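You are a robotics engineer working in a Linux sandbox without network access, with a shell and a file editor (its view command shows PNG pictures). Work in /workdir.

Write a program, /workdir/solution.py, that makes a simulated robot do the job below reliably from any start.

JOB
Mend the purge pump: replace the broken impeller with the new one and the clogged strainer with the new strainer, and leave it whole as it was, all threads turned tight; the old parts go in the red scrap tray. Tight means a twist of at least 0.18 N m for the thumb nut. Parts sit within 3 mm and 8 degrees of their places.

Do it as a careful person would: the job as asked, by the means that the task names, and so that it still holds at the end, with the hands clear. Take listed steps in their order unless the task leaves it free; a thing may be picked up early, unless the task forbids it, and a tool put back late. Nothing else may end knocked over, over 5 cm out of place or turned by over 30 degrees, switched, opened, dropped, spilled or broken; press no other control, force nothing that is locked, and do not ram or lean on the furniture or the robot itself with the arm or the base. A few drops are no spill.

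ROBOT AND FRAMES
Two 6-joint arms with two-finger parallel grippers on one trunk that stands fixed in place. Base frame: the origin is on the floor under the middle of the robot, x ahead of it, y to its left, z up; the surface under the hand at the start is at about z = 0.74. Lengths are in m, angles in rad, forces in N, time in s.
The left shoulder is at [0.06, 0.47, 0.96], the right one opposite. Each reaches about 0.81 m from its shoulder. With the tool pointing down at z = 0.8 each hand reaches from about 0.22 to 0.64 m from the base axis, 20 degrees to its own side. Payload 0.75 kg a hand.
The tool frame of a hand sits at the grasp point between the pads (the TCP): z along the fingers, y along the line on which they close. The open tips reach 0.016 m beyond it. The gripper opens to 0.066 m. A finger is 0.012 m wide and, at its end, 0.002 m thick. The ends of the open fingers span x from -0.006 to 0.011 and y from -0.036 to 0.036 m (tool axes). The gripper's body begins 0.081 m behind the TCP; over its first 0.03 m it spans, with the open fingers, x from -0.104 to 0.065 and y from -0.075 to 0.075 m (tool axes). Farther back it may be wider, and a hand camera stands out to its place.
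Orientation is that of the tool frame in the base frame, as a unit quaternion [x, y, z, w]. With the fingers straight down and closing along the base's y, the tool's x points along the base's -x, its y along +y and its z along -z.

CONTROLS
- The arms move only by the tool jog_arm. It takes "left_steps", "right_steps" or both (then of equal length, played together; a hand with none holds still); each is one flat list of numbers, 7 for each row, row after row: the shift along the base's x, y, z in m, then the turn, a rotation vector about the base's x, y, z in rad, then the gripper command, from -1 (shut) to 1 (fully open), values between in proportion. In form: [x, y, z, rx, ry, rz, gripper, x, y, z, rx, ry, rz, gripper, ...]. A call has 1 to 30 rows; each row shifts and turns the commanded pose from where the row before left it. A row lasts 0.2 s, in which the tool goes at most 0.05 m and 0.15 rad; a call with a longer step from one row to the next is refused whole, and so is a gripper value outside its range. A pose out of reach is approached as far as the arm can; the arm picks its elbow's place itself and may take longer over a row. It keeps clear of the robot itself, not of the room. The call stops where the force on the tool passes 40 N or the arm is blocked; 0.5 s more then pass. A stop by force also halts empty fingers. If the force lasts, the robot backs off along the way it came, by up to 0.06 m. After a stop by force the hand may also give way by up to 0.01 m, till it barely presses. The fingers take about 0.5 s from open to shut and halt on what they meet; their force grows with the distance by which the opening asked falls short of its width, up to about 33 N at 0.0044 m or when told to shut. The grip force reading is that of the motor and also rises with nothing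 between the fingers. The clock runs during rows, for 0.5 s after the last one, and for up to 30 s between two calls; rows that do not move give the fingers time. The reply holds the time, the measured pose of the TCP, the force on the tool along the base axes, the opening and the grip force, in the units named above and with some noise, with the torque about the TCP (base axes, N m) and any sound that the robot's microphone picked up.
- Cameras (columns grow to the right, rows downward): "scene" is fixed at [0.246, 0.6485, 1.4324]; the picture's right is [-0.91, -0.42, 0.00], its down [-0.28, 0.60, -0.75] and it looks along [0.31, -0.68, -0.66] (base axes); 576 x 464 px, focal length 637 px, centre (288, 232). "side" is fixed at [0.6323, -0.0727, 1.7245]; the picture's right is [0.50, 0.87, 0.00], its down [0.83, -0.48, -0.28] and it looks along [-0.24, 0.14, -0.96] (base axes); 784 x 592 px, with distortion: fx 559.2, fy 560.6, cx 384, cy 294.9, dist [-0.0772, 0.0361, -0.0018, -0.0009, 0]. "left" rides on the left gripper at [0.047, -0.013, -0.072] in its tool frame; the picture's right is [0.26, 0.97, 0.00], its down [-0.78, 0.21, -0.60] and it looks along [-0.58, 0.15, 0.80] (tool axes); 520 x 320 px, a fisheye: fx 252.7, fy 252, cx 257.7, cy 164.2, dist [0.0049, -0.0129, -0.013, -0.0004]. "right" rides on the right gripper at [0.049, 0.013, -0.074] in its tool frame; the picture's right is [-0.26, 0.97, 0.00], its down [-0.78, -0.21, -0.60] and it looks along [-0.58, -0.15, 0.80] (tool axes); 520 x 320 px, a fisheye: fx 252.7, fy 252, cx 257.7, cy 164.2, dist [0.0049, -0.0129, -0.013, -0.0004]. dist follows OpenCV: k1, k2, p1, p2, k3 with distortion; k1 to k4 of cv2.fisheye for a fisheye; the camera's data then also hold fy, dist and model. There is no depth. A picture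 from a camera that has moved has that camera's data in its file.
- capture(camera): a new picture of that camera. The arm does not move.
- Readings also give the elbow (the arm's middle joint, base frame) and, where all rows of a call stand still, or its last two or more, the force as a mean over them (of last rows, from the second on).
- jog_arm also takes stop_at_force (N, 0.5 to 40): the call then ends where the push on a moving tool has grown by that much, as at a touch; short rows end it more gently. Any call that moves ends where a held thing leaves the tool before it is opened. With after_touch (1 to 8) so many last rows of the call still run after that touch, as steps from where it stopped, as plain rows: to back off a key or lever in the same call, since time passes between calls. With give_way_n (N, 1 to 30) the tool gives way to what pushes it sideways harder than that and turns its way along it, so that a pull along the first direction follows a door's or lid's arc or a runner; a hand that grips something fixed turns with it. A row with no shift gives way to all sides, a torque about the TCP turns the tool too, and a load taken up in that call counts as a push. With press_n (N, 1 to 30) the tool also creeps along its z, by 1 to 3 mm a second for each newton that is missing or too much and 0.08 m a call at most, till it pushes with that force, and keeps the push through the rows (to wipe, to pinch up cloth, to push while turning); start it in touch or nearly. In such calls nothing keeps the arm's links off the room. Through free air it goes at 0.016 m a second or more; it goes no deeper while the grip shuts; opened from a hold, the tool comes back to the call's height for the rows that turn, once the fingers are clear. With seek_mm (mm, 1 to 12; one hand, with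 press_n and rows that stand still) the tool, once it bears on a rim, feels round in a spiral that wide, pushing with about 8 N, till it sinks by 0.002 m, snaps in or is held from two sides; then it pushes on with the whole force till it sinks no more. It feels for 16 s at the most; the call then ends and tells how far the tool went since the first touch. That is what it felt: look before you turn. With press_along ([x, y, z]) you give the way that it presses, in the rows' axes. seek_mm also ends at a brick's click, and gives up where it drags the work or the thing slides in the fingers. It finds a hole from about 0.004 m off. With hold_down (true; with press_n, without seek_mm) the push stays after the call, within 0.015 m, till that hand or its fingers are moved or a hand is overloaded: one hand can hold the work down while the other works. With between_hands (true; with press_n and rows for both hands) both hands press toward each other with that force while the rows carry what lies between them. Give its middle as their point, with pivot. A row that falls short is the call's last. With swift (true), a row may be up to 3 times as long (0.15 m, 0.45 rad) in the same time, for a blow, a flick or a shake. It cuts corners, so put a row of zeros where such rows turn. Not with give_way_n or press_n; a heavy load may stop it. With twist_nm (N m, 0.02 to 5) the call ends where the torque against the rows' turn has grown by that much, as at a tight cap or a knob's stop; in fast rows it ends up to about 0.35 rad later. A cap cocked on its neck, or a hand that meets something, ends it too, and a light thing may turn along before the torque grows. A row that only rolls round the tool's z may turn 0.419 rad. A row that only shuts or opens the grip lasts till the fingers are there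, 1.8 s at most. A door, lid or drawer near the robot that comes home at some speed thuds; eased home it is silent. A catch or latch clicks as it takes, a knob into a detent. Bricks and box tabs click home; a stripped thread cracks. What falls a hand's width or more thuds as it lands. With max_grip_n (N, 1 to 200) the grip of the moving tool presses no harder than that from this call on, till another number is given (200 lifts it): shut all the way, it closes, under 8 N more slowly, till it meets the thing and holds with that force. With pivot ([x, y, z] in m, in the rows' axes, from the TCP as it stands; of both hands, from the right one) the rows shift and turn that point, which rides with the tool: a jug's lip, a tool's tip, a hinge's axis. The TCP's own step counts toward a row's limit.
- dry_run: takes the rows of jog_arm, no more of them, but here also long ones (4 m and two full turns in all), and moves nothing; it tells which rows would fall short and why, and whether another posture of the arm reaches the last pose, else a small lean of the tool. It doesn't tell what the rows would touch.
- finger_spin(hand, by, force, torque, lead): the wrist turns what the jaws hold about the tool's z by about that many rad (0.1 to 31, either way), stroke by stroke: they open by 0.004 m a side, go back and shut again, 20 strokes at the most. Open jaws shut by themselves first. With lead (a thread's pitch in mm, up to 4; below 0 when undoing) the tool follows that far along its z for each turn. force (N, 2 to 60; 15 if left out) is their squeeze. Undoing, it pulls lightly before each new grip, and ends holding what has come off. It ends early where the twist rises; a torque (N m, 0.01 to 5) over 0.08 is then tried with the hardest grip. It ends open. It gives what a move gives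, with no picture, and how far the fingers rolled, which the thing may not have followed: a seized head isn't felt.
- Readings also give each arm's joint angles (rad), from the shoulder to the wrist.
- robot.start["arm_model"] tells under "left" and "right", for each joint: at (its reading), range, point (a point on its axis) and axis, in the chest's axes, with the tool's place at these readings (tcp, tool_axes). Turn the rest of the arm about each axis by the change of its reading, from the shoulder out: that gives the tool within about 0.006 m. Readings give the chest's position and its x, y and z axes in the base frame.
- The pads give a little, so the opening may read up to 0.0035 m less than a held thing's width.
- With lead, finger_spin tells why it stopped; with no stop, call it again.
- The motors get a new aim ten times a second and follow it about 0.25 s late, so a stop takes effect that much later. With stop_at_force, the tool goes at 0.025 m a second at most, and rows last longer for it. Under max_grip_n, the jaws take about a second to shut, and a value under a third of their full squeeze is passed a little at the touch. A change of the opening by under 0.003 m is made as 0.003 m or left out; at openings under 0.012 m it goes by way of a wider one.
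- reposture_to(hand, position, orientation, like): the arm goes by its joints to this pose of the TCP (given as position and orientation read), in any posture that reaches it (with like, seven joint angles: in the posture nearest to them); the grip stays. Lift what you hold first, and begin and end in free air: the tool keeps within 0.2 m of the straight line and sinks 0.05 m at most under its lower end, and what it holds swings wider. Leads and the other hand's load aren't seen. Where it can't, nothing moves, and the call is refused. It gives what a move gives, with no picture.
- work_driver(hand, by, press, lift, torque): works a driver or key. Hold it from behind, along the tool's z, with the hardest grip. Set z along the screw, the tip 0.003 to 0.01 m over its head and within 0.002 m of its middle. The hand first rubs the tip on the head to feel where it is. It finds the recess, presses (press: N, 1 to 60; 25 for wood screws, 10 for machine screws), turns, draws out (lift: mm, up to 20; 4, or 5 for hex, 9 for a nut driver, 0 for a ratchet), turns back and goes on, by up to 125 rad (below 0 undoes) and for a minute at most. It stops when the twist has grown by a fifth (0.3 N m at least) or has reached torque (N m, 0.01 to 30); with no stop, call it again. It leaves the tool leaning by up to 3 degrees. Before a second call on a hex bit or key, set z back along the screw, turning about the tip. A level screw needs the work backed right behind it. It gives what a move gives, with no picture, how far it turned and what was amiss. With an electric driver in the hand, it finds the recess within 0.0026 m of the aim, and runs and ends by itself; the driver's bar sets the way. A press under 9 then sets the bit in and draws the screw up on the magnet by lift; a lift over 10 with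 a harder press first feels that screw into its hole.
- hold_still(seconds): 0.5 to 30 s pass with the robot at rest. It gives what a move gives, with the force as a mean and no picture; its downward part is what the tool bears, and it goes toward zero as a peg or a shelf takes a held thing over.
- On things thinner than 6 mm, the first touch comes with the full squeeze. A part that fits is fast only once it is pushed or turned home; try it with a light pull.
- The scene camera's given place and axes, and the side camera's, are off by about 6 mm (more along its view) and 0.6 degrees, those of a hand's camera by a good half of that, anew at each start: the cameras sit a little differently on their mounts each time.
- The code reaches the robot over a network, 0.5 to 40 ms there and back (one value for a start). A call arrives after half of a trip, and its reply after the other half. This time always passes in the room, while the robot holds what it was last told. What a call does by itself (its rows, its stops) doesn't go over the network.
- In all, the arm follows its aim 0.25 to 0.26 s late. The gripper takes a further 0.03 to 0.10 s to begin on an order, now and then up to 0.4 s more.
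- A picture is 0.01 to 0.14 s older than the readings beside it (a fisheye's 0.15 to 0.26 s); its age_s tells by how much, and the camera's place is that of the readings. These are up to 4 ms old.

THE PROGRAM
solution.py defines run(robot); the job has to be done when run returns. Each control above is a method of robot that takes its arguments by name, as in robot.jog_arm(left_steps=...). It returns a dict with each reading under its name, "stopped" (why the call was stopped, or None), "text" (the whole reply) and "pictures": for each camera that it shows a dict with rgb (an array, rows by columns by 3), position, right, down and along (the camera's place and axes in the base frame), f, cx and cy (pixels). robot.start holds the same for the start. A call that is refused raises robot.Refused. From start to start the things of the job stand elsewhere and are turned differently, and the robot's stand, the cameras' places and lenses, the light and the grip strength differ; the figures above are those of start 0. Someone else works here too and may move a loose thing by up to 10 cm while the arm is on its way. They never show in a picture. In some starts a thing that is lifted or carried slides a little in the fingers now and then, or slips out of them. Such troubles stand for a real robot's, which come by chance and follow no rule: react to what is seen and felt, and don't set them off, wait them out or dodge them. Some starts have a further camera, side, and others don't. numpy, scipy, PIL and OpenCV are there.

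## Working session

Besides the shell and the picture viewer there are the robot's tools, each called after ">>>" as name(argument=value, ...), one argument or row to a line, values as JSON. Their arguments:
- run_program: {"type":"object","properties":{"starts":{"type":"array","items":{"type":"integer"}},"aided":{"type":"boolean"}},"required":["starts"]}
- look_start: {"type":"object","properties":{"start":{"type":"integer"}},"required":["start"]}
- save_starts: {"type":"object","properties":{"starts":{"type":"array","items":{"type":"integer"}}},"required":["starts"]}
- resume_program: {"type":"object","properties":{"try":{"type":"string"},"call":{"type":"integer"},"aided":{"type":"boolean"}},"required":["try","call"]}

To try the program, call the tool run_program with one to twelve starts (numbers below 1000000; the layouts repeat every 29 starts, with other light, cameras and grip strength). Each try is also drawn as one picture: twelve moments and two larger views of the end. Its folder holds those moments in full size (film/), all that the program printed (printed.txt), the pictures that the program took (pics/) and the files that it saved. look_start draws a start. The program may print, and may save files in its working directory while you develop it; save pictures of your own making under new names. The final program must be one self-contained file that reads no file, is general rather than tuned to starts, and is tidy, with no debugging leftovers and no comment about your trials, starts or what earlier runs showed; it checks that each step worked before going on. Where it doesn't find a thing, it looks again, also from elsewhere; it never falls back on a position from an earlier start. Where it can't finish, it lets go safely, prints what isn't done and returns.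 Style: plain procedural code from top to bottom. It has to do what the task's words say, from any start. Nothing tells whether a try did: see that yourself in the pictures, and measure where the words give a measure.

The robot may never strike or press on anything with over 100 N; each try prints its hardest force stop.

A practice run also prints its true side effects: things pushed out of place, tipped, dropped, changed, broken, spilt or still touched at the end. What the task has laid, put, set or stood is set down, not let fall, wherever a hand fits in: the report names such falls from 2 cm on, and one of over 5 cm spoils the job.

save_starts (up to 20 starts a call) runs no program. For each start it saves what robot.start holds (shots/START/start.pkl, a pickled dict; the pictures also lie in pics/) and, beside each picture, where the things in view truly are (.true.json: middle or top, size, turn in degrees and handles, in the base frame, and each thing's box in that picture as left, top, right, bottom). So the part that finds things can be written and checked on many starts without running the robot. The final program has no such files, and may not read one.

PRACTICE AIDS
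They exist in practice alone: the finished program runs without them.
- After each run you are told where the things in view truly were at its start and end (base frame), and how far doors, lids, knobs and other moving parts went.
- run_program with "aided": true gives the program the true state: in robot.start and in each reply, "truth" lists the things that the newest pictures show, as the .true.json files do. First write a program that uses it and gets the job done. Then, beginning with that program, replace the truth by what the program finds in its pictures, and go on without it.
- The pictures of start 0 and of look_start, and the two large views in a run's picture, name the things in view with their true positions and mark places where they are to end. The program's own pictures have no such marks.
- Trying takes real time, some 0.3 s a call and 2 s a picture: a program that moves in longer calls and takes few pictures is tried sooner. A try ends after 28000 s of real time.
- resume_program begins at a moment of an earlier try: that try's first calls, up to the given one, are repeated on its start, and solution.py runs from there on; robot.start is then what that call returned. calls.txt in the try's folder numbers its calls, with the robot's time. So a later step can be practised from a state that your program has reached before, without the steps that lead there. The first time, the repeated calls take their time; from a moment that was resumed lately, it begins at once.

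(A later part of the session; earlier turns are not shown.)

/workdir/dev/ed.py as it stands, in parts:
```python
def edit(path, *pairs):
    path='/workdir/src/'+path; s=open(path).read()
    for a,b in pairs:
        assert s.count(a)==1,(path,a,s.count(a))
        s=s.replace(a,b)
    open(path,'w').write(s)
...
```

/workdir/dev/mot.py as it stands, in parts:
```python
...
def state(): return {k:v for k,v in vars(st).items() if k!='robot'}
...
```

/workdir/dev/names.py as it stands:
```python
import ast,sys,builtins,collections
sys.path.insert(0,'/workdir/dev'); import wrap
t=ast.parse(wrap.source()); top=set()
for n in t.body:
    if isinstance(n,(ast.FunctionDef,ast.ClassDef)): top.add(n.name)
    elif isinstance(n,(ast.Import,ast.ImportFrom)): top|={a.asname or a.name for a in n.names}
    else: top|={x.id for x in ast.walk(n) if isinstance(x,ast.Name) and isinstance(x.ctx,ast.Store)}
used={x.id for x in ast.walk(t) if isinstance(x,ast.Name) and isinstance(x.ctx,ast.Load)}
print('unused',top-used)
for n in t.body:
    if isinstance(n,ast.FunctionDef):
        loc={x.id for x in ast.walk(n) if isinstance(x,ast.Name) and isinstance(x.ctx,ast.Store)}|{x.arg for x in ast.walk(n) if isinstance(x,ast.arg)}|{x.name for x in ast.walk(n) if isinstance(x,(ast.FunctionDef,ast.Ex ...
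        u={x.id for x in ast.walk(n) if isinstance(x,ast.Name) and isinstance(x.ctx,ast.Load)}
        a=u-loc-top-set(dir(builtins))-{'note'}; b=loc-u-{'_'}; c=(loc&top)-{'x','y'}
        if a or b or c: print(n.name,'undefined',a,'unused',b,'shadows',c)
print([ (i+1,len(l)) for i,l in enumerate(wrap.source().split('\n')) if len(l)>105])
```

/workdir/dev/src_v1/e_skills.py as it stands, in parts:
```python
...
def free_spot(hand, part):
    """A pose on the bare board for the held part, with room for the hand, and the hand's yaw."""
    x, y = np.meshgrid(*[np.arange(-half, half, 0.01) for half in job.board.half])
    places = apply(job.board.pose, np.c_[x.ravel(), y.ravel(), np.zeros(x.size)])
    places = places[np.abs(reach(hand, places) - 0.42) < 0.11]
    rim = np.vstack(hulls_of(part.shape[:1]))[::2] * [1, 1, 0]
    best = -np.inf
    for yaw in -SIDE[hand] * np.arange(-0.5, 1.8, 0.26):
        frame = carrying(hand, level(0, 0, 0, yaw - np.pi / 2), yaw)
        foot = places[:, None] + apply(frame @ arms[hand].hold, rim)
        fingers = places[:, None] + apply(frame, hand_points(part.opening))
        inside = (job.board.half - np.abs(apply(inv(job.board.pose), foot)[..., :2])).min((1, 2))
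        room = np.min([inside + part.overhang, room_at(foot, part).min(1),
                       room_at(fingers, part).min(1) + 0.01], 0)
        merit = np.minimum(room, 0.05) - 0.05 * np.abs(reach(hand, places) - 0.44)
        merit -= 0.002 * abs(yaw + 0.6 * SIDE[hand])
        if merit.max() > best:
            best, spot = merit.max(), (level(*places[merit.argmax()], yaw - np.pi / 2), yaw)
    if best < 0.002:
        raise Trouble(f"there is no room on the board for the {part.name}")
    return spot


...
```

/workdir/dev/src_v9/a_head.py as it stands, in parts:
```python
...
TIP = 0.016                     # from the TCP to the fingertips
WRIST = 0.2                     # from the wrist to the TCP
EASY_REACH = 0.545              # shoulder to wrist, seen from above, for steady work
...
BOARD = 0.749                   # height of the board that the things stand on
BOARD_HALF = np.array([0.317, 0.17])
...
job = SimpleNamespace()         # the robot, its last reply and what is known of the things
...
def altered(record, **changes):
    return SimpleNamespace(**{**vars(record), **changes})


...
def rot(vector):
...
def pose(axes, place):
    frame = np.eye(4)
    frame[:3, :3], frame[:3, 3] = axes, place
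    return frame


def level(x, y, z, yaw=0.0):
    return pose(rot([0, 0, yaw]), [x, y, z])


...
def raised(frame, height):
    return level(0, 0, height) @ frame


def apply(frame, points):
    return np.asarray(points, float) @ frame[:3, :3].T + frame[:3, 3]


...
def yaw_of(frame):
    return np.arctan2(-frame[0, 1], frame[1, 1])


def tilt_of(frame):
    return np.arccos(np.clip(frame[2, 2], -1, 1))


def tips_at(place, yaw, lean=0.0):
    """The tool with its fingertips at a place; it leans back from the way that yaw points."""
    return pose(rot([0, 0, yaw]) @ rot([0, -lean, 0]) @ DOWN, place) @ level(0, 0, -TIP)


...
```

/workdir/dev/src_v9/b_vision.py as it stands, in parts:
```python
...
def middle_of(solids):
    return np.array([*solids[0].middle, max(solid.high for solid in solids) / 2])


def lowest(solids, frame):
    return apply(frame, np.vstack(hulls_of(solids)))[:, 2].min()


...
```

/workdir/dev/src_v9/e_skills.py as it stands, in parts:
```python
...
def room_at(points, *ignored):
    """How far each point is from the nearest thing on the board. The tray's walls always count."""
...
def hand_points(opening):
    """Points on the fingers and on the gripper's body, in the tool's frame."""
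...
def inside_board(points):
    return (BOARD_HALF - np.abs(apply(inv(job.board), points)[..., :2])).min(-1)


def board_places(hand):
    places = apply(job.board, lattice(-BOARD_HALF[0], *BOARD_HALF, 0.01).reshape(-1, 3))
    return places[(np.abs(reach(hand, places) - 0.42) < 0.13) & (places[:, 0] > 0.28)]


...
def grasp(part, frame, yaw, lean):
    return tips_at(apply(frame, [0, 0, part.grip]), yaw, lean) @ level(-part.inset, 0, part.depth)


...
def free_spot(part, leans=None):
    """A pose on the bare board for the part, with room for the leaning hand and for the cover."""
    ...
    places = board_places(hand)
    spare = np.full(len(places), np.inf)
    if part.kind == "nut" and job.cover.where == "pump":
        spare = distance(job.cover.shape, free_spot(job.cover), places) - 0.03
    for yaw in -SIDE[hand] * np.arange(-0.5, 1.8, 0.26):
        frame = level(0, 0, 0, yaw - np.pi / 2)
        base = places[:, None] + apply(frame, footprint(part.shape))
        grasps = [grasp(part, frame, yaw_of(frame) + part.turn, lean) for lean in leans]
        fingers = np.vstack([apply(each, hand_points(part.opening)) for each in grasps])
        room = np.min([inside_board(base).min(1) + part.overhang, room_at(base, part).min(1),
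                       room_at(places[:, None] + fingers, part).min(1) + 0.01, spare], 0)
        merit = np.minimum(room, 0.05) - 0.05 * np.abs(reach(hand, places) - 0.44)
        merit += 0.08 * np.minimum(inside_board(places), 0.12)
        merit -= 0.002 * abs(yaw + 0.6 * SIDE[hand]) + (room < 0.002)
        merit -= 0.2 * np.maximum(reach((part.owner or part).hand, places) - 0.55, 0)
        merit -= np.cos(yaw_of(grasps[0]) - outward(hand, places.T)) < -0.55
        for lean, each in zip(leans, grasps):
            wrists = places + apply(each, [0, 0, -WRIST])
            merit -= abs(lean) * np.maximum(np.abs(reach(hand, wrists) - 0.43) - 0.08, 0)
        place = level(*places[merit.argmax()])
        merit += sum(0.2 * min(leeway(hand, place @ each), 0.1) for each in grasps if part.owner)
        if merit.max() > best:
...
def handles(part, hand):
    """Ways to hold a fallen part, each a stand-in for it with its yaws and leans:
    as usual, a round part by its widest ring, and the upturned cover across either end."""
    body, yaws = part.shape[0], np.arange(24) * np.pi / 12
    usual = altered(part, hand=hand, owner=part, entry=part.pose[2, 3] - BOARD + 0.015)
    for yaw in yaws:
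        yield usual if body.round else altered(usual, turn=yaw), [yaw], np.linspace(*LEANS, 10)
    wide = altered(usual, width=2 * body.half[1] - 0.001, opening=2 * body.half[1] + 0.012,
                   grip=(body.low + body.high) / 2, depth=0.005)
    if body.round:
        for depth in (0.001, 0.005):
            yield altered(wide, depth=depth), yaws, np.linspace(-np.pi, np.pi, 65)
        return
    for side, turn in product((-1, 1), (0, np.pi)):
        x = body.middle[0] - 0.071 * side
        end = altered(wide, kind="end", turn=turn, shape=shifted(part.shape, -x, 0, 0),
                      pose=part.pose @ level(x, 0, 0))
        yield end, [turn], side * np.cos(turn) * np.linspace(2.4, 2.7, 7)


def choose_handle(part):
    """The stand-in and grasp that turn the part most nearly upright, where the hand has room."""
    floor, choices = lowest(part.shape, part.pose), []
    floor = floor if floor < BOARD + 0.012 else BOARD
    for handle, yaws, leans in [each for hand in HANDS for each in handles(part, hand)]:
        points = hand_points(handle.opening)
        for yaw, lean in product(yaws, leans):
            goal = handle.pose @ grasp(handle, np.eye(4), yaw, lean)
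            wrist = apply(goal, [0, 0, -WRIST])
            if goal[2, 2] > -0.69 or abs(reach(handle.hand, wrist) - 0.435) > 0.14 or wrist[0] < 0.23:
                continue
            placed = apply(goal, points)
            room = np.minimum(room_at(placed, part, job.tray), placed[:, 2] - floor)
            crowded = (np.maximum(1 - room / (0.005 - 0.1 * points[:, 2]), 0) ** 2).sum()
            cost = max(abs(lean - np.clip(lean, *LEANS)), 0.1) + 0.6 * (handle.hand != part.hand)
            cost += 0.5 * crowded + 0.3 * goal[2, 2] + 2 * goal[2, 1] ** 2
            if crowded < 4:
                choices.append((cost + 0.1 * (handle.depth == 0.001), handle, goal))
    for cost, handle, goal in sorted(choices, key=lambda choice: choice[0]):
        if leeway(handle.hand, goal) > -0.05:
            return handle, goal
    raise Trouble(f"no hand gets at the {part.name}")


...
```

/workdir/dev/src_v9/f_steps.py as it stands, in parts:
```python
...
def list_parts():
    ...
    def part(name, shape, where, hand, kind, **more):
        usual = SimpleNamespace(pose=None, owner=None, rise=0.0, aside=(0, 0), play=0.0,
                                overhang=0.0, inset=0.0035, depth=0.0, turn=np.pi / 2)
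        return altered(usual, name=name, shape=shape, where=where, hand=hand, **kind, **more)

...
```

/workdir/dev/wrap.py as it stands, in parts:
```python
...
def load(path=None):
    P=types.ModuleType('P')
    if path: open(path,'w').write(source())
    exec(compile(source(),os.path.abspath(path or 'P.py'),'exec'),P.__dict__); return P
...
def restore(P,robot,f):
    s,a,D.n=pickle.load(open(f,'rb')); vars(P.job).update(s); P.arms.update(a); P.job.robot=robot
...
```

View /workdir/dev/show.png

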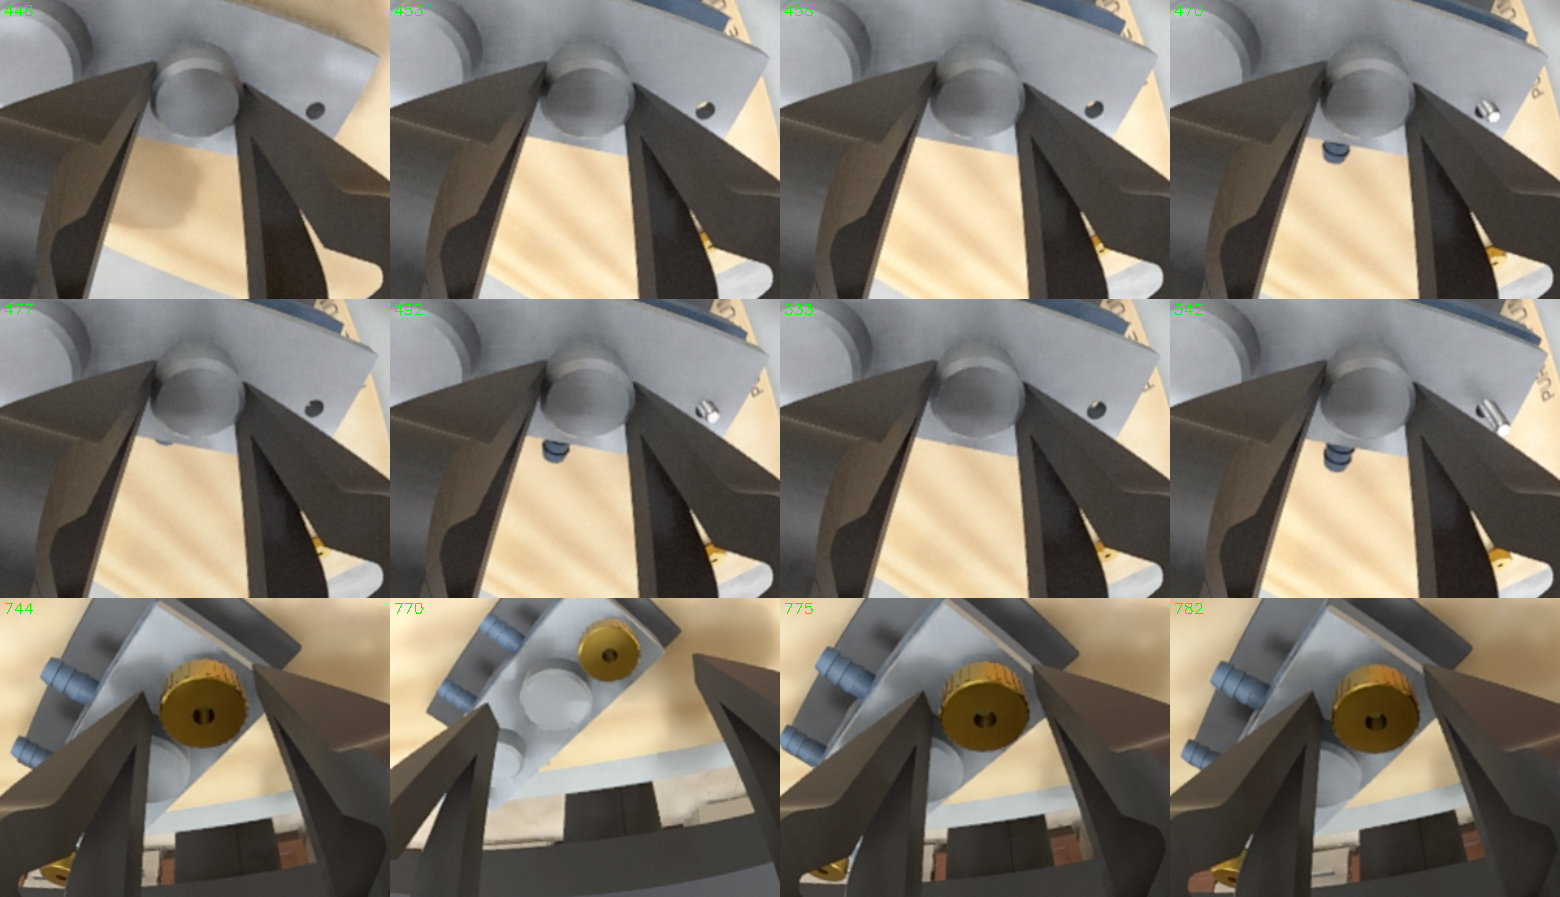

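```bash
cd /workdir; cat > dev/hc.py <<'E'
import sys,time; sys.path.insert(0,'/workdir/dev')
from wrap import *
P=load(); restore(P,None,'/workdir/runs/027_start304/state_1.pkl'); j=P.job
j.state[24:]=0.438,0.02,np.radians(-92); j.board=P.level(.43,.03,P.BOARD,-np.pi/2); j.tray.pose=P.level(.5,-.205,P.BOARD,-np.pi/2)
for p in j.new: p.where='pump'
for p,y in zip(j.old,(-.18,-.23)): p.where='tray'; p.pose=P.level(.5,y,P.BOARD+.004)
def case(part,x,y,tilt,turn):
    f=P.pose(P.rot([0,0,turn])@P.rot([tilt,0,0]),0)@P.level(*-P.middle_of(part.shape)); part.pose=P.level(x,y,P.BOARD)@P.raised(f,-P.lowest(part.shape,f)); was=part.where; part.where='fallen'; t=time.time()
    try:
        h,g=P.choose_handle(part); hold=P.inv(g)@h.pose; pts=P.apply(g,P.hand_points(h.opening)); off=P.inside_board(pts)<-.02
        tl,ln=min((P.tilt_of(P.tips_at(0,0,l)@hold),l) for l in np.linspace(*P.LEANS,55))
        s=P.free_spot(h,P.LEANS if tl>.3 and h.kind!='end' else [ln,0]); q=P.apply(P.grasp(h,s,P.yaw_of(s)+h.turn,ln),P.hand_points(h.opening)); o2=P.inside_board(q)<-.02
        print('%-9s %.3f %.3f t%.2f'%(part.kind,x,y,tilt),h.hand[0],h.kind[0],'g%.0f d%.0f'%(h.grip*1e3,h.depth*1e3),'z',np.round(g[:3,2],2),'y',np.round(g[:2,1],2),'left %.2f'%tl,'offlow %.0f'%(1e3*(pts[off,2].min(initial=1)-P.BOARD)),'spot',np.round(s[:2,3],2),'%.0f'%(1e3*(q[o2,2].min(initial=1)-P.BOARD)),'%.1fs'%(time.time()-t))
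    except P.Trouble as e: print('%-9s %.3f %.3f t%.2f'%(part.kind,x,y,tilt),e)
    part.where=was
n=j.nuts[1]
case(n,.420,-.186,np.pi,0); case(n,.42,-.186,.82,0); case(n,.42,-.186,.82,1.57); case(n,.42,-.186,1.57,0); case(n,.423,-.186,1.57,1.57)
r=np.random.default_rng(1)
for k in range(int(sys.argv[1])):
    part=[n,n,j.new[0],j.new[1],j.cover][k%5]
    while True:
        x,y=r.uniform(.28,.58),r.uniform(-.27,.33)
        if P.room_at(np.array([x,y,P.BOARD+.005]),part)>(.05 if part is j.cover else part.shape[0].half[1]): break
    part.hand='left' if y>0 else 'right'
    case(part,x,y,r.choice(part.rests[1:]),r.uniform(0,6.28))
E
python3 dev/hc.py 30 > /tmp/before.txt; cat /tmp/before.txt
```

```text
nut       0.420 -0.186 t3.14 r n g13 d1 z [ 0.56 -0.   -0.83] y [ 0. -1.] left 1.80 offlow 251 spot [ 0.4  -0.17] 251 5.3s
nut       0.420 -0.186 t0.82 r n g9 d0 z [ 0.18  0.09 -0.98] y [0.97 0.18] left 0.00 offlow 80 spot [ 0.39 -0.21] 251 5.1s
nut       0.420 -0.186 t0.82 r n g13 d5 z [-0.03  0.   -1.  ] y [0. 1.] left 0.04 offlow 251 spot [ 0.38 -0.22] 81 5.0s
nut       0.420 -0.186 t1.57 r n g13 d1 z [ 0.22  0.55 -0.8 ] y [0.97 0.  ] left 0.23 offlow 10 spot [ 0.39 -0.21] 251 4.8s
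nut       0.423 -0.186 t1.57 r n g13 d5 z [-0.38  0.   -0.92] y [0. 1.] left 0.43 offlow 251 spot [ 0.38 -0.16] 81 4.6s
nut       0.434 0.300 t0.82 l n g13 d5 z [ 0.01  0.03 -1.  ] y [ 0.95 -0.32] left 0.04 offlow 102 spot [0.4  0.23] 251 5.3s
nut       0.528 -0.024 t0.82 r n g13 d1 z [ 0.09  0.56 -0.83] y [-0.97 -0.13] left 0.62 offlow 251 spot [ 0.4  -0.17] 251 4.3s
impeller  0.288 0.182 t2.27 l i g1 d5 z [-0.56 -0.31 -0.77] y [-0.48  0.88] left 0.82 offlow 251 spot [0.4  0.23] 251 3.4s
strainer  0.517 -0.088 t1.57 r s g14 d5 z [ 0.06  0.19 -0.98] y [-0.96  0.29] left 1.02 offlow 251 spot [ 0.3 -0.1] 35 2.9s
cover     0.320 -0.028 t3.14 r e g4 d5 z [-0.05  0.64 -0.77] y [1.   0.08] left 1.70 offlow 251 spot [ 0.31 -0.11] 25 2.7s
nut       0.505 -0.102 t0.82 r n g13 d5 z [ 0.01  0.06 -1.  ] y [-1.    0.09] left 0.13 offlow 251 spot [ 0.38 -0.22] 81 4.5s
nut       0.574 0.307 t0.82 l n g13 d5 z [ 0.01 -0.03 -1.  ] y [-0.97 -0.25] left 0.04 offlow 69 spot [0.4  0.23] 251 5.2s
impeller  0.363 -0.174 t2.27 r i g1 d5 z [ 0.11  0.56 -0.82] y [ 0.98 -0.19] left 0.92 offlow 32 spot [ 0.3 -0.1] 22 3.1s
strainer  0.467 0.196 t0.80 l s g19 d0 z [ 0.02  0.04 -1.  ] y [ 0.87 -0.5 ] left 0.00 offlow 251 spot [0.4  0.22] 251 4.1s
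cover     0.292 0.047 t2.27 no hand gets at the cover
nut       0.299 0.115 t3.14 l n g13 d1 z [-0.03  0.55 -0.83] y [1.   0.06] left 1.80 offlow 22 spot [0.31 0.17] 35 6.2s
nut       0.358 0.234 t3.14 l n g13 d1 z [-0.55 -0.03 -0.83] y [-0.06  1.  ] left 1.80 offlow 251 spot [0.31 0.17] 35 5.8s
impeller  0.433 0.182 t0.50 l i g17 d0 z [ 0.05  0.02 -1.  ] y [-0.42  0.91] left 0.00 offlow 251 spot [0.42 0.22] 251 3.6s
strainer  0.485 0.202 t0.80 l s g14 d5 z [-0.01  0.01 -1.  ] y [0.36 0.93] left 0.04 offlow 251 spot [0.4  0.23] 251 3.6s
cover     0.304 0.243 t3.14 no hand gets at the cover
nut       0.422 -0.106 t3.14 r n g13 d1 z [ 0.45  0.14 -0.88] y [ 0.3  -0.95] left 1.90 offlow 251 spot [ 0.3 -0.1] 35 5.1s
nut       0.474 0.162 t1.57 l n g13 d5 z [-0.28 -0.06 -0.96] y [-0.2   0.98] left 0.53 offlow 113 spot [0.31 0.17] 32 5.3s
impeller  0.345 0.114 t2.27 l i g1 d5 z [ 0.53  0.19 -0.82] y [ 0.34 -0.94] left 0.92 offlow 32 spot [0.4  0.23] 251 3.5s
strainer  0.569 -0.180 t0.80 r s g19 d0 z [-0.07  0.37 -0.93] y [-0.47  0.81] left 0.00 offlow 81 spot [ 0.32 -0.23] 251 2.8s
cover     0.287 0.134 t2.27 no hand gets at the cover
nut       0.528 0.261 t0.82 l n g13 d5 z [-0.03  0.   -1.  ] y [0.03 1.  ] left 0.04 offlow 96 spot [0.31 0.15] 32 5.0s
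nut       0.399 -0.267 t1.57 r n g13 d5 z [-0.47 -0.04 -0.88] y [-0.08  1.  ] left 0.33 offlow 40 spot [ 0.3 -0.1] 32 4.3s
impeller  0.406 -0.206 t0.50 r i g1 d5 z [-0.01 -0.01 -1.  ] y [-0.73  0.68] left 0.01 offlow 251 spot [ 0.37 -0.17] 251 2.8s
strainer  0.498 0.122 t1.57 l s g14 d5 z [-0.3  -0.64 -0.71] y [ 0.91 -0.42] left 0.19 offlow 251 spot [0.42 0.23] 251 2.9s
cover     0.357 -0.226 t3.14 r e g4 d5 z [-0.05  0.64 -0.77] y [1.   0.08] left 1.70 offlow 17 spot [ 0.35 -0.22] 25 2.1s
nut       0.456 0.234 t0.82 l n g13 d5 z [ 0.03 -0.01 -1.  ] y [-0.15 -0.99] left 0.04 offlow 251 spot [0.4  0.23] 251 3.9s
nut       0.390 -0.204 t0.82 r n g13 d5 z [-0.03 -0.01 -1.  ] y [-0.21  0.98] left 0.04 offlow 251 spot [ 0.38 -0.22] 81 3.3s
impeller  0.453 0.313 t0.50 l i g1 d5 z [ 0.01  0.   -1.  ] y [-0.15  0.99] left 0.01 offlow 56 spot [0.41 0.22] 251 2.7s
strainer  0.517 0.186 t1.57 l s g14 d5 z [ 0.19  0.33 -0.92] y [-0.87  0.5 ] left 0.58 offlow 251 spot [0.38 0.2 ] 251 2.6s
cover     0.303 0.023 t2.27 no hand gets at the cover
```

```bash
cd /workdir; python3 - <<'E'
import sys; sys.path.insert(0,'dev')
from ed import *
edit('e_skills.py',
('''def board_places(hand):
''','''def among_clutter(points):
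    """Whether any of the points is low down beyond an end of the board, where other things lie."""
    local = apply(inv(job.board), points)
    return ((np.abs(local[..., 0]) > BOARD_HALF[0] + 0.005) & (local[..., 2] < 0.05)).any(-1)


def board_places(hand):
'''),
('''        fingers = np.vstack([apply(each, hand_points(part.opening)) for each in grasps])
''','''        fingers = np.vstack([apply(each, hand_points(part.opening)) for each in grasps]) + places[:, None]
'''),
('''room_at(places[:, None] + fingers, part)''','''room_at(fingers, part)'''),
('''        merit += 0.08 * np.minimum(inside_board(places), 0.12)
''','''        merit += 0.08 * np.minimum(inside_board(places), 0.12) - 0.05 * among_clutter(fingers)
'''),
('''    usual = altered(part, hand=hand, owner=part, entry=part.pose[2, 3] - BOARD + 0.015)
''','''    usual = altered(part, hand=hand, owner=part, inset=PAD, entry=part.pose[2, 3] - BOARD + 0.015)
'''),
('''        points = hand_points(handle.opening)
        for yaw''','''        points = np.array([hand_points(handle.opening), hand_points(handle.width)])
        for yaw'''),
('''            room = np.minimum(room_at(placed, part, job.tray), placed[:, 2] - floor)
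            crowded = (np.maximum(1 - room / (0.005 - 0.1 * points[:, 2]), 0) ** 2).sum()
''','''            room = np.minimum(room_at(placed, part, job.tray), placed[..., 2] - floor).min(0)
            crowded = (np.maximum(1 - room / (0.005 - 0.1 * points[0, :, 2]), 0) ** 2).sum()
'''),
('''            cost += 0.5 * crowded + 0.3 * goal[2, 2] + 2 * goal[2, 1] ** 2
''','''            cost += 0.5 * crowded + 1.5 * among_clutter(placed) + 0.3 * goal[2, 2] + 2 * goal[2, 1] ** 2
'''))
edit('a_head.py',('''WRIST = 0.2 ''','''PAD = 0.0035                    # from the TCP to the middle of the pads, along the tool's x
WRIST = 0.2 '''))
edit('f_steps.py',('inset=0.0035','inset=PAD'))
E
python3 dev/hc.py 30 > /tmp/after.txt; diff <(sed 's/ [0-9.]*s$//' /tmp/before.txt) <(sed 's/ [0-9.]*s$//' /tmp/after.txt); head -3 /tmp/after.txt
```

```text
1,35d0
< nut       0.420 -0.186 t3.14 r n g13 d1 z [ 0.56 -0.   -0.83] y [ 0. -1.] left 1.80 offlow 251 spot [ 0.4  -0.17] 251
< nut       0.420 -0.186 t0.82 r n g9 d0 z [ 0.18  0.09 -0.98] y [0.97 0.18] left 0.00 offlow 80 spot [ 0.39 -0.21] 251
< nut       0.420 -0.186 t0.82 r n g13 d5 z [-0.03  0.   -1.  ] y [0. 1.] left 0.04 offlow 251 spot [ 0.38 -0.22] 81
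< nut       0.420 -0.186 t1.57 r n g13 d1 z [ 0.22  0.55 -0.8 ] y [0.97 0.  ] left 0.23 offlow 10 spot [ 0.39 -0.21] 251
< nut       0.423 -0.186 t1.57 r n g13 d5 z [-0.38  0.   -0.92] y [0. 1.] left 0.43 offlow 251 spot [ 0.38 -0.16] 81
< nut       0.434 0.300 t0.82 l n g13 d5 z [ 0.01  0.03 -1.  ] y [ 0.95 -0.32] left 0.04 offlow 102 spot [0.4  0.23] 251
< nut       0.528 -0.024 t0.82 r n g13 d1 z [ 0.09  0.56 -0.83] y [-0.97 -0.13] left 0.62 offlow 251 spot [ 0.4  -0.17] 251
< impeller  0.288 0.182 t2.27 l i g1 d5 z [-0.56 -0.31 -0.77] y [-0.48  0.88] left 0.82 offlow 251 spot [0.4  0.23] 251
< strainer  0.517 -0.088 t1.57 r s g14 d5 z [ 0.06  0.19 -0.98] y [-0.96  0.29] left 1.02 offlow 251 spot [ 0.3 -0.1] 35
< cover     0.320 -0.028 t3.14 r e g4 d5 z [-0.05  0.64 -0.77] y [1.   0.08] left 1.70 offlow 251 spot [ 0.31 -0.11] 25
< nut       0.505 -0.102 t0.82 r n g13 d5 z [ 0.01  0.06 -1.  ] y [-1.    0.09] left 0.13 offlow 251 spot [ 0.38 -0.22] 81
< nut       0.574 0.307 t0.82 l n g13 d5 z [ 0.01 -0.03 -1.  ] y [-0.97 -0.25] left 0.04 offlow 69 spot [0.4  0.23] 251
< impeller  0.363 -0.174 t2.27 r i g1 d5 z [ 0.11  0.56 -0.82] y [ 0.98 -0.19] left 0.92 offlow 32 spot [ 0.3 -0.1] 22
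< strainer  0.467 0.196 t0.80 l s g19 d0 z [ 0.02  0.04 -1.  ] y [ 0.87 -0.5 ] left 0.00 offlow 251 spot [0.4  0.22] 251
< cover     0.292 0.047 t2.27 no hand gets at the cover
< nut       0.299 0.115 t3.14 l n g13 d1 z [-0.03  0.55 -0.83] y [1.   0.06] left 1.80 offlow 22 spot [0.31 0.17] 35
< nut       0.358 0.234 t3.14 l n g13 d1 z [-0.55 -0.03 -0.83] y [-0.06  1.  ] left 1.80 offlow 251 spot [0.31 0.17] 35
< impeller  0.433 0.182 t0.50 l i g17 d0 z [ 0.05  0.02 -1.  ] y [-0.42  0.91] left 0.00 offlow 251 spot [0.42 0.22] 251
< strainer  0.485 0.202 t0.80 l s g14 d5 z [-0.01  0.01 -1.  ] y [0.36 0.93] left 0.04 offlow 251 spot [0.4  0.23] 251
< cover     0.304 0.243 t3.14 no hand gets at the cover
< nut       0.422 -0.106 t3.14 r n g13 d1 z [ 0.45  0.14 -0.88] y [ 0.3  -0.95] left 1.90 offlow 251 spot [ 0.3 -0.1] 35
< nut       0.474 0.162 t1.57 l n g13 d5 z [-0.28 -0.06 -0.96] y [-0.2   0.98] left 0.53 offlow 113 spot [0.31 0.17] 32
< impeller  0.345 0.114 t2.27 l i g1 d5 z [ 0.53  0.19 -0.82] y [ 0.34 -0.94] left 0.92 offlow 32 spot [0.4  0.23] 251
< strainer  0.569 -0.180 t0.80 r s g19 d0 z [-0.07  0.37 -0.93] y [-0.47  0.81] left 0.00 offlow 81 spot [ 0.32 -0.23] 251
< cover     0.287 0.134 t2.27 no hand gets at the cover
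< nut       0.528 0.261 t0.82 l n g13 d5 z [-0.03  0.   -1.  ] y [0.03 1.  ] left 0.04 offlow 96 spot [0.31 0.15] 32
< nut       0.399 -0.267 t1.57 r n g13 d5 z [-0.47 -0.04 -0.88] y [-0.08  1.  ] left 0.33 offlow 40 spot [ 0.3 -0.1] 32
< impeller  0.406 -0.206 t0.50 r i g1 d5 z [-0.01 -0.01 -1.  ] y [-0.73  0.68] left 0.01 offlow 251 spot [ 0.37 -0.17] 251
< strainer  0.498 0.122 t1.57 l s g14 d5 z [-0.3  -0.64 -0.71] y [ 0.91 -0.42] left 0.19 offlow 251 spot [0.42 0.23] 251
< cover     0.357 -0.226 t3.14 r e g4 d5 z [-0.05  0.64 -0.77] y [1.   0.08] left 1.70 offlow 17 spot [ 0.35 -0.22] 25
< nut       0.456 0.234 t0.82 l n g13 d5 z [ 0.03 -0.01 -1.  ] y [-0.15 -0.99] left 0.04 offlow 251 spot [0.4  0.23] 251
< nut       0.390 -0.204 t0.82 r n g13 d5 z [-0.03 -0.01 -1.  ] y [-0.21  0.98] left 0.04 offlow 251 spot [ 0.38 -0.22] 81
< impeller  0.453 0.313 t0.50 l i g1 d5 z [ 0.01  0.   -1.  ] y [-0.15  0.99] left 0.01 offlow 56 spot [0.41 0.22] 251
< strainer  0.517 0.186 t1.57 l s g14 d5 z [ 0.19  0.33 -0.92] y [-0.87  0.5 ] left 0.58 offlow 251 spot [0.38 0.2 ] 251
< cover     0.303 0.023 t2.27 no hand gets at the coverTraceback (most recent call last):
  File "/workdir/dev/hc.py", line 17, in <module>
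    case(n,.420,-.186,np.pi,0); case(n,.42,-.186,.82,0); case(n,.42,-.186,.82,1.57); case(n,.42,-.186,1.57,0); case(n,.423,-.186,1.57,1.57)
    ~~~~^^^^^^^^^^^^^^^^^^^^^^
  File "/workdir/dev/hc.py", line 10, in case
    h,g=P.choose_handle(part); hold=P.inv(g)@h.pose; pts=P.apply(g,P.hand_points(h.opening)); off=P.inside_board(pts)<-.02
        ~~~~~~~~~~~~~~~^^^^^^
  File "/workdir/P.py", line 1395, in choose_handle
ValueError: The truth value of an array with more than one element is ambiguous. Use a.any() or a.all()
```

```bash
cd /workdir; python3 - <<'E'
import sys; sys.path.insert(0,'dev')
from ed import *
edit('e_skills.py',
('''            cost += 0.5 * crowded + 1.5 * among_clutter(placed) + 0.3 * goal[2, 2] + 2 * goal[2, 1] ** 2
''','''            cost += 0.5 * crowded + 1.5 * among_clutter(placed[0])
            cost += 0.3 * goal[2, 2] + 2 * goal[2, 1] ** 2 + 0.1 * (handle.depth == 0.001)
'''),
('''choices.append((cost + 0.1 * (handle.depth == 0.001), handle, goal))''','''choices.append((cost, handle, goal))'''))
E
python3 dev/hc.py 30 > /tmp/after.txt; diff <(sed 's/ [0-9.]*s$//' /tmp/before.txt) <(sed 's/ [0-9.]*s$//' /tmp/after.txt); head -3 /tmp/after.txt
```

```text
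1,8c1,8
< nut       0.420 -0.186 t3.14 r n g13 d1 z [ 0.56 -0.   -0.83] y [ 0. -1.] left 1.80 offlow 251 spot [ 0.4  -0.17] 251
< nut       0.420 -0.186 t0.82 r n g9 d0 z [ 0.18  0.09 -0.98] y [0.97 0.18] left 0.00 offlow 80 spot [ 0.39 -0.21] 251
< nut       0.420 -0.186 t0.82 r n g13 d5 z [-0.03  0.   -1.  ] y [0. 1.] left 0.04 offlow 251 spot [ 0.38 -0.22] 81
< nut       0.420 -0.186 t1.57 r n g13 d1 z [ 0.22  0.55 -0.8 ] y [0.97 0.  ] left 0.23 offlow 10 spot [ 0.39 -0.21] 251
< nut       0.423 -0.186 t1.57 r n g13 d5 z [-0.38  0.   -0.92] y [0. 1.] left 0.43 offlow 251 spot [ 0.38 -0.16] 81
< nut       0.434 0.300 t0.82 l n g13 d5 z [ 0.01  0.03 -1.  ] y [ 0.95 -0.32] left 0.04 offlow 102 spot [0.4  0.23] 251
< nut       0.528 -0.024 t0.82 r n g13 d1 z [ 0.09  0.56 -0.83] y [-0.97 -0.13] left 0.62 offlow 251 spot [ 0.4  -0.17] 251
< impeller  0.288 0.182 t2.27 l i g1 d5 z [-0.56 -0.31 -0.77] y [-0.48  0.88] left 0.82 offlow 251 spot [0.4  0.23] 251
---
> nut       0.420 -0.186 t3.14 r n g13 d1 z [ 0.38 -0.   -0.92] y [ 0. -1.] left 2.00 offlow 251 spot [ 0.38 -0.13] 87
> nut       0.420 -0.186 t0.82 r n g9 d0 z [ 0.18  0.09 -0.98] y [0.97 0.18] left 0.00 offlow 80 spot [ 0.38 -0.22] 83
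> nut       0.420 -0.186 t0.82 r n g13 d5 z [-0.03  0.   -1.  ] y [0. 1.] left 0.04 offlow 251 spot [ 0.38 -0.22] 84
> nut       0.420 -0.186 t1.57 r n g13 d1 z [ 0.22  0.55 -0.8 ] y [-0.97 -0.  ] left 0.38 offlow 251 spot [ 0.38 -0.13] 251
> nut       0.423 -0.186 t1.57 r n g13 d5 z [-0.29  0.   -0.96] y [-0. -1.] left 0.68 offlow 251 spot [ 0.38 -0.15] 251
> nut       0.434 0.300 t0.82 l n g13 d5 z [ 0.01  0.03 -1.  ] y [ 0.95 -0.32] left 0.04 offlow 101 spot [0.4  0.23] 251
> nut       0.528 -0.024 t0.82 r n g13 d1 z [ 0.13  0.39 -0.91] y [-0.97 -0.13] left 0.43 offlow 251 spot [ 0.38 -0.13] 87
> impeller  0.288 0.182 t2.27 l i g1 d5 z [-0.56 -0.31 -0.77] y [-0.48  0.88] left 0.82 offlow 251 spot [0.39 0.22] 251
11c11
< nut       0.505 -0.102 t0.82 r n g13 d5 z [ 0.01  0.06 -1.  ] y [-1.    0.09] left 0.13 offlow 251 spot [ 0.38 -0.22] 81
---
> nut       0.505 -0.102 t0.82 r n g13 d5 z [ 0.01  0.06 -1.  ] y [-1.    0.09] left 0.13 offlow 251 spot [ 0.38 -0.22] 84
13c13
< impeller  0.363 -0.174 t2.27 r i g1 d5 z [ 0.11  0.56 -0.82] y [ 0.98 -0.19] left 0.92 offlow 32 spot [ 0.3 -0.1] 22
---
> impeller  0.363 -0.174 t2.27 r i g1 d5 z [ 0.12  0.63 -0.77] y [-0.98  0.19] left 0.97 offlow 251 spot [ 0.3 -0.1] 251
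16,17c16,17
< nut       0.299 0.115 t3.14 l n g13 d1 z [-0.03  0.55 -0.83] y [1.   0.06] left 1.80 offlow 22 spot [0.31 0.17] 35
< nut       0.358 0.234 t3.14 l n g13 d1 z [-0.55 -0.03 -0.83] y [-0.06  1.  ] left 1.80 offlow 251 spot [0.31 0.17] 35
---
> nut       0.299 0.115 t3.14 l n g13 d1 z [-0.02  0.38 -0.92] y [1.   0.06] left 2.00 offlow 47 spot [0.31 0.17] 37
> nut       0.358 0.234 t3.14 l n g13 d1 z [-0.38 -0.02 -0.92] y [-0.06  1.  ] left 2.00 offlow 251 spot [0.31 0.17] 37
21,23c21,23
< nut       0.422 -0.106 t3.14 r n g13 d1 z [ 0.45  0.14 -0.88] y [ 0.3  -0.95] left 1.90 offlow 251 spot [ 0.3 -0.1] 35
< nut       0.474 0.162 t1.57 l n g13 d5 z [-0.28 -0.06 -0.96] y [-0.2   0.98] left 0.53 offlow 113 spot [0.31 0.17] 32
< impeller  0.345 0.114 t2.27 l i g1 d5 z [ 0.53  0.19 -0.82] y [ 0.34 -0.94] left 0.92 offlow 32 spot [0.4  0.23] 251
---
> nut       0.422 -0.106 t3.14 r n g13 d1 z [-0.28  0.26 -0.92] y [0.67 0.74] left 2.00 offlow 251 spot [ 0.37 -0.14] 87
> nut       0.474 0.162 t1.57 l n g13 d5 z [-0.28 -0.06 -0.96] y [-0.2   0.98] left 0.53 offlow 112 spot [0.31 0.17] 34
> impeller  0.345 0.114 t2.27 l i g1 d5 z [ 0.53  0.19 -0.82] y [ 0.34 -0.94] left 0.92 offlow 32 spot [0.39 0.22] 251
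26,27c26,27
< nut       0.528 0.261 t0.82 l n g13 d5 z [-0.03  0.   -1.  ] y [0.03 1.  ] left 0.04 offlow 96 spot [0.31 0.15] 32
< nut       0.399 -0.267 t1.57 r n g13 d5 z [-0.47 -0.04 -0.88] y [-0.08  1.  ] left 0.33 offlow 40 spot [ 0.3 -0.1] 32
---
> nut       0.528 0.261 t0.82 l n g13 d5 z [-0.03  0.   -1.  ] y [0.03 1.  ] left 0.04 offlow 96 spot [0.31 0.15] 34
> nut       0.399 -0.267 t1.57 r n g13 d1 z [-0.36 -0.27 -0.89] y [-0.07  0.96] left 0.43 offlow 73 spot [ 0.37 -0.14] 87
29,30c29,30
< strainer  0.498 0.122 t1.57 l s g14 d5 z [-0.3  -0.64 -0.71] y [ 0.91 -0.42] left 0.19 offlow 251 spot [0.42 0.23] 251
< cover     0.357 -0.226 t3.14 r e g4 d5 z [-0.05  0.64 -0.77] y [1.   0.08] left 1.70 offlow 17 spot [ 0.35 -0.22] 25
---
> strainer  0.498 0.122 t1.57 l s g14 d5 z [-0.3  -0.64 -0.71] y [ 0.91 -0.42] left 0.19 offlow 251 spot [0.39 0.21] 251
> cover     0.357 -0.226 t3.14 r e g4 d5 z [ 0.03 -0.43 -0.9 ] y [1.   0.08] left 2.10 offlow 251 spot [ 0.31 -0.11] 14
32,33c32,33
< nut       0.390 -0.204 t0.82 r n g13 d5 z [-0.03 -0.01 -1.  ] y [-0.21  0.98] left 0.04 offlow 251 spot [ 0.38 -0.22] 81
< impeller  0.453 0.313 t0.50 l i g1 d5 z [ 0.01  0.   -1.  ] y [-0.15  0.99] left 0.01 offlow 56 spot [0.41 0.22] 251
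---
> nut       0.390 -0.204 t0.82 r n g13 d5 z [-0.03 -0.01 -1.  ] y [-0.21  0.98] left 0.04 offlow 251 spot [ 0.38 -0.22] 84
> impeller  0.453 0.313 t0.50 l i g17 d0 z [ 0.05  0.01 -1.  ] y [-0.15  0.99] left 0.00 offlow 113 spot [0.42 0.22] 251
nut       0.420 -0.186 t3.14 r n g13 d1 z [ 0.38 -0.   -0.92] y [ 0. -1.] left 2.00 offlow 251 spot [ 0.38 -0.13] 87 3.6s
nut       0.420 -0.186 t0.82 r n g9 d0 z [ 0.18  0.09 -0.98] y [0.97 0.18] left 0.00 offlow 80 spot [ 0.38 -0.22] 83 3.4s
nut       0.420 -0.186 t0.82 r n g13 d5 z [-0.03  0.   -1.  ] y [0. 1.] left 0.04 offlow 251 spot [ 0.38 -0.22] 84 3.3s
```

```bash
cd /workdir; python3 - <<'E'
import sys; sys.path.insert(0,'dev')
from ed import *
edit('e_skills.py',
('owner=part, inset=PAD, ','owner=part, '),
('''    """Ways to hold a fallen part, each a stand-in for it with its yaws and leans:
    as usual, a round part by its widest ring, and the upturned cover across either end."""
''','''    """Ways to hold a fallen part, each a stand-in for it with its yaws and leans: a tall part
    as usual, a round part by its widest ring, and the upturned cover across either end."""
'''),
('''    for yaw in yaws:
        yield usual''','''    for yaw in yaws if part.kind != "nut" else ():
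        yield usual'''))
edit('a_head.py',('''PAD = 0.0035                    # from the TCP to the middle of the pads, along the tool's x
''',''))
edit('f_steps.py',('inset=PAD','inset=0.0035'))
E
python3 dev/hc.py 30 > /tmp/after.txt; diff <(sed 's/ [0-9.]*s$//' /tmp/before.txt) <(sed 's/ [0-9.]*s$//' /tmp/after.txt); cat dev/probe_tumble.py; cat dev/summ2.sh
```

```text
1,2c1,2
< nut       0.420 -0.186 t3.14 r n g13 d1 z [ 0.56 -0.   -0.83] y [ 0. -1.] left 1.80 offlow 251 spot [ 0.4  -0.17] 251
< nut       0.420 -0.186 t0.82 r n g9 d0 z [ 0.18  0.09 -0.98] y [0.97 0.18] left 0.00 offlow 80 spot [ 0.39 -0.21] 251
---
> nut       0.420 -0.186 t3.14 r n g13 d1 z [ 0.56 -0.   -0.83] y [ 0. -1.] left 1.80 offlow 251 spot [ 0.38 -0.13] 84
> nut       0.420 -0.186 t0.82 r n g13 d1 z [ 0.2  -0.05 -0.98] y [0.97 0.18] left 0.13 offlow 251 spot [ 0.39 -0.21] 251
4,5c4,5
< nut       0.420 -0.186 t1.57 r n g13 d1 z [ 0.22  0.55 -0.8 ] y [0.97 0.  ] left 0.23 offlow 10 spot [ 0.39 -0.21] 251
< nut       0.423 -0.186 t1.57 r n g13 d5 z [-0.38  0.   -0.92] y [0. 1.] left 0.43 offlow 251 spot [ 0.38 -0.16] 81
---
> nut       0.420 -0.186 t1.57 r n g13 d1 z [ 0.26  0.1  -0.96] y [0.97 0.  ] left 0.72 offlow 251 spot [ 0.38 -0.13] 84
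> nut       0.423 -0.186 t1.57 r n g13 d5 z [-0.38  0.   -0.92] y [0. 1.] left 0.43 offlow 251 spot [ 0.38 -0.14] 81
7,8c7,8
< nut       0.528 -0.024 t0.82 r n g13 d1 z [ 0.09  0.56 -0.83] y [-0.97 -0.13] left 0.62 offlow 251 spot [ 0.4  -0.17] 251
< impeller  0.288 0.182 t2.27 l i g1 d5 z [-0.56 -0.31 -0.77] y [-0.48  0.88] left 0.82 offlow 251 spot [0.4  0.23] 251
---
> nut       0.528 -0.024 t0.82 r n g13 d1 z [ 0.09  0.56 -0.83] y [-0.97 -0.13] left 0.62 offlow 251 spot [ 0.38 -0.13] 84
> impeller  0.288 0.182 t2.27 l i g1 d5 z [-0.56 -0.31 -0.77] y [-0.48  0.88] left 0.82 offlow 251 spot [0.39 0.22] 251
13c13
< impeller  0.363 -0.174 t2.27 r i g1 d5 z [ 0.11  0.56 -0.82] y [ 0.98 -0.19] left 0.92 offlow 32 spot [ 0.3 -0.1] 22
---
> impeller  0.363 -0.174 t2.27 r i g1 d5 z [ 0.12  0.63 -0.77] y [-0.98  0.19] left 0.97 offlow 251 spot [ 0.3 -0.1] 251
23c23
< impeller  0.345 0.114 t2.27 l i g1 d5 z [ 0.53  0.19 -0.82] y [ 0.34 -0.94] left 0.92 offlow 32 spot [0.4  0.23] 251
---
> impeller  0.345 0.114 t2.27 l i g1 d5 z [ 0.53  0.19 -0.82] y [ 0.34 -0.94] left 0.92 offlow 32 spot [0.39 0.22] 251
27c27
< nut       0.399 -0.267 t1.57 r n g13 d5 z [-0.47 -0.04 -0.88] y [-0.08  1.  ] left 0.33 offlow 40 spot [ 0.3 -0.1] 32
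---
> nut       0.399 -0.267 t1.57 r n g13 d1 z [-0.36 -0.27 -0.89] y [-0.07  0.96] left 0.43 offlow 74 spot [ 0.3 -0.1] 35
29,30c29,30
< strainer  0.498 0.122 t1.57 l s g14 d5 z [-0.3  -0.64 -0.71] y [ 0.91 -0.42] left 0.19 offlow 251 spot [0.42 0.23] 251
< cover     0.357 -0.226 t3.14 r e g4 d5 z [-0.05  0.64 -0.77] y [1.   0.08] left 1.70 offlow 17 spot [ 0.35 -0.22] 25
---
> strainer  0.498 0.122 t1.57 l s g14 d5 z [-0.3  -0.64 -0.71] y [ 0.91 -0.42] left 0.19 offlow 251 spot [0.39 0.21] 251
> cover     0.357 -0.226 t3.14 r e g4 d5 z [ 0.03 -0.43 -0.9 ] y [1.   0.08] left 2.10 offlow 251 spot [ 0.31 -0.11] 14
33c33
< impeller  0.453 0.313 t0.50 l i g1 d5 z [ 0.01  0.   -1.  ] y [-0.15  0.99] left 0.01 offlow 56 spot [0.41 0.22] 251
---
> impeller  0.453 0.313 t0.50 l i g17 d0 z [ 0.05  0.01 -1.  ] y [-0.15  0.99] left 0.00 offlow 113 spot [0.42 0.22] 251
import sys; sys.path.insert(0,'/workdir/dev')
from wrap import *
from probe_inject import watch
def main(P,robot):
    k=int(os.getcwd().split('start')[-1]); R=np.random.default_rng(k); j=P.job; watch(P)
    P.begin(robot); P.carry_out('find',P.get_bearings); P.carry_out('reach',P.bring_within_reach)
    def drop(part,mode,done):
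        if not done:
            P.fetch(part); h=part.hand
            if mode=='cover': g=P.overhead(P.carrying(part,P.seat_of(part,P.pump())@P.level(0,R.choice([-1,1])*R.uniform(.026,.034),0),0))
            elif mode=='pump': f=P.pump()@P.level(R.uniform(-.05,.05),R.choice([-1,1])*.03,0); g=P.overhead(P.carrying(part,f,P.outward(h,f[:3,3])))
            else:
                f=P.free_spot(part); a=R.uniform(0,7); g=P.overhead(P.carrying(part,f,P.outward(h,f[:3,3])))@P.nudge(np.r_[0,0,0,.3*np.cos(a),.3*np.sin(a),0])
            P.travel(h,g); done.append(1)
            print('INJECT',part.name,mm((P.tool(h)@P.arms[h].hold)[:3,3])); P.send(h,[part.width+.008]); P.send(h,[0.0]); raise P.Trouble('injected')
        done.append(1)
        if len(done)>5: raise RuntimeError('gave up')
        P.lay_aside(part)
    plan=[(j.nuts[0],'board'),(j.nuts[1],''),(j.cover,'cover'),(j.nuts[1],'board')] if k%3 else [(j.new[1],'board'),(j.new[0],'pump'),(j.nuts[1],'board'),(j.new[1],'board')]
    for part,mode in plan:
        if j.reply['time']>950: break
        if not(P.carry_out(part.name,drop,part,mode,[]) if mode else P.carry_out(part.name,P.lay_aside,part)): break
def run(robot): probe(robot,main)
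for d in runs/$1_start${2:-*}; do echo "== $d $(tail -1 $d/out.txt) hovers $(grep -c hover $d/out.txt)"; grep -E "^  !|Trouble|STEP.*False|Error|Not done|INJECT|HANDLE|FOUND|RELEASE" $d/out.txt | grep -vE "injected|thud" | sed 's/Trouble trying to/T:/; s/; the commanded.*//' | cut -c1-115 | uniq; grep -E "stroke|STEP screw" $d/out.txt | awk '{ if ($2=="stroke") {a=b;b=c;c=$NF} else printf "  twist %s %s %s;",a,b,c } END {print ""}'; done
```

```bash
cd /workdir; python3 dev/names.py; sed -e "s/^    plan=.*/    plan=[(j.nuts[1],'board')]*4 if k%4 else [(j.new[0],'board'),(j.new[1],'board'),(j.nuts[0],'board'),(j.nuts[0],'board')]/" -e 's/>950/>850/' dev/probe_tumble.py > solution.py; tail -6 solution.py
```

```text
unused {'run'}
locate undefined set() unused set() shadows {'fit'}
calibrate undefined set() unused {'eye'} shadows {'fit'}
search undefined set() unused set() shadows {'fit'}
[(1175, 106)]
        P.lay_aside(part)
    plan=[(j.nuts[1],'board')]*4 if k%4 else [(j.new[0],'board'),(j.new[1],'board'),(j.nuts[0],'board'),(j.nuts[0],'board')]
    for part,mode in plan:
        if j.reply['time']>850: break
        if not(P.carry_out(part.name,drop,part,mode,[]) if mode else P.carry_out(part.name,P.lay_aside,part)): break
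def run(robot): probe(robot,main)
```

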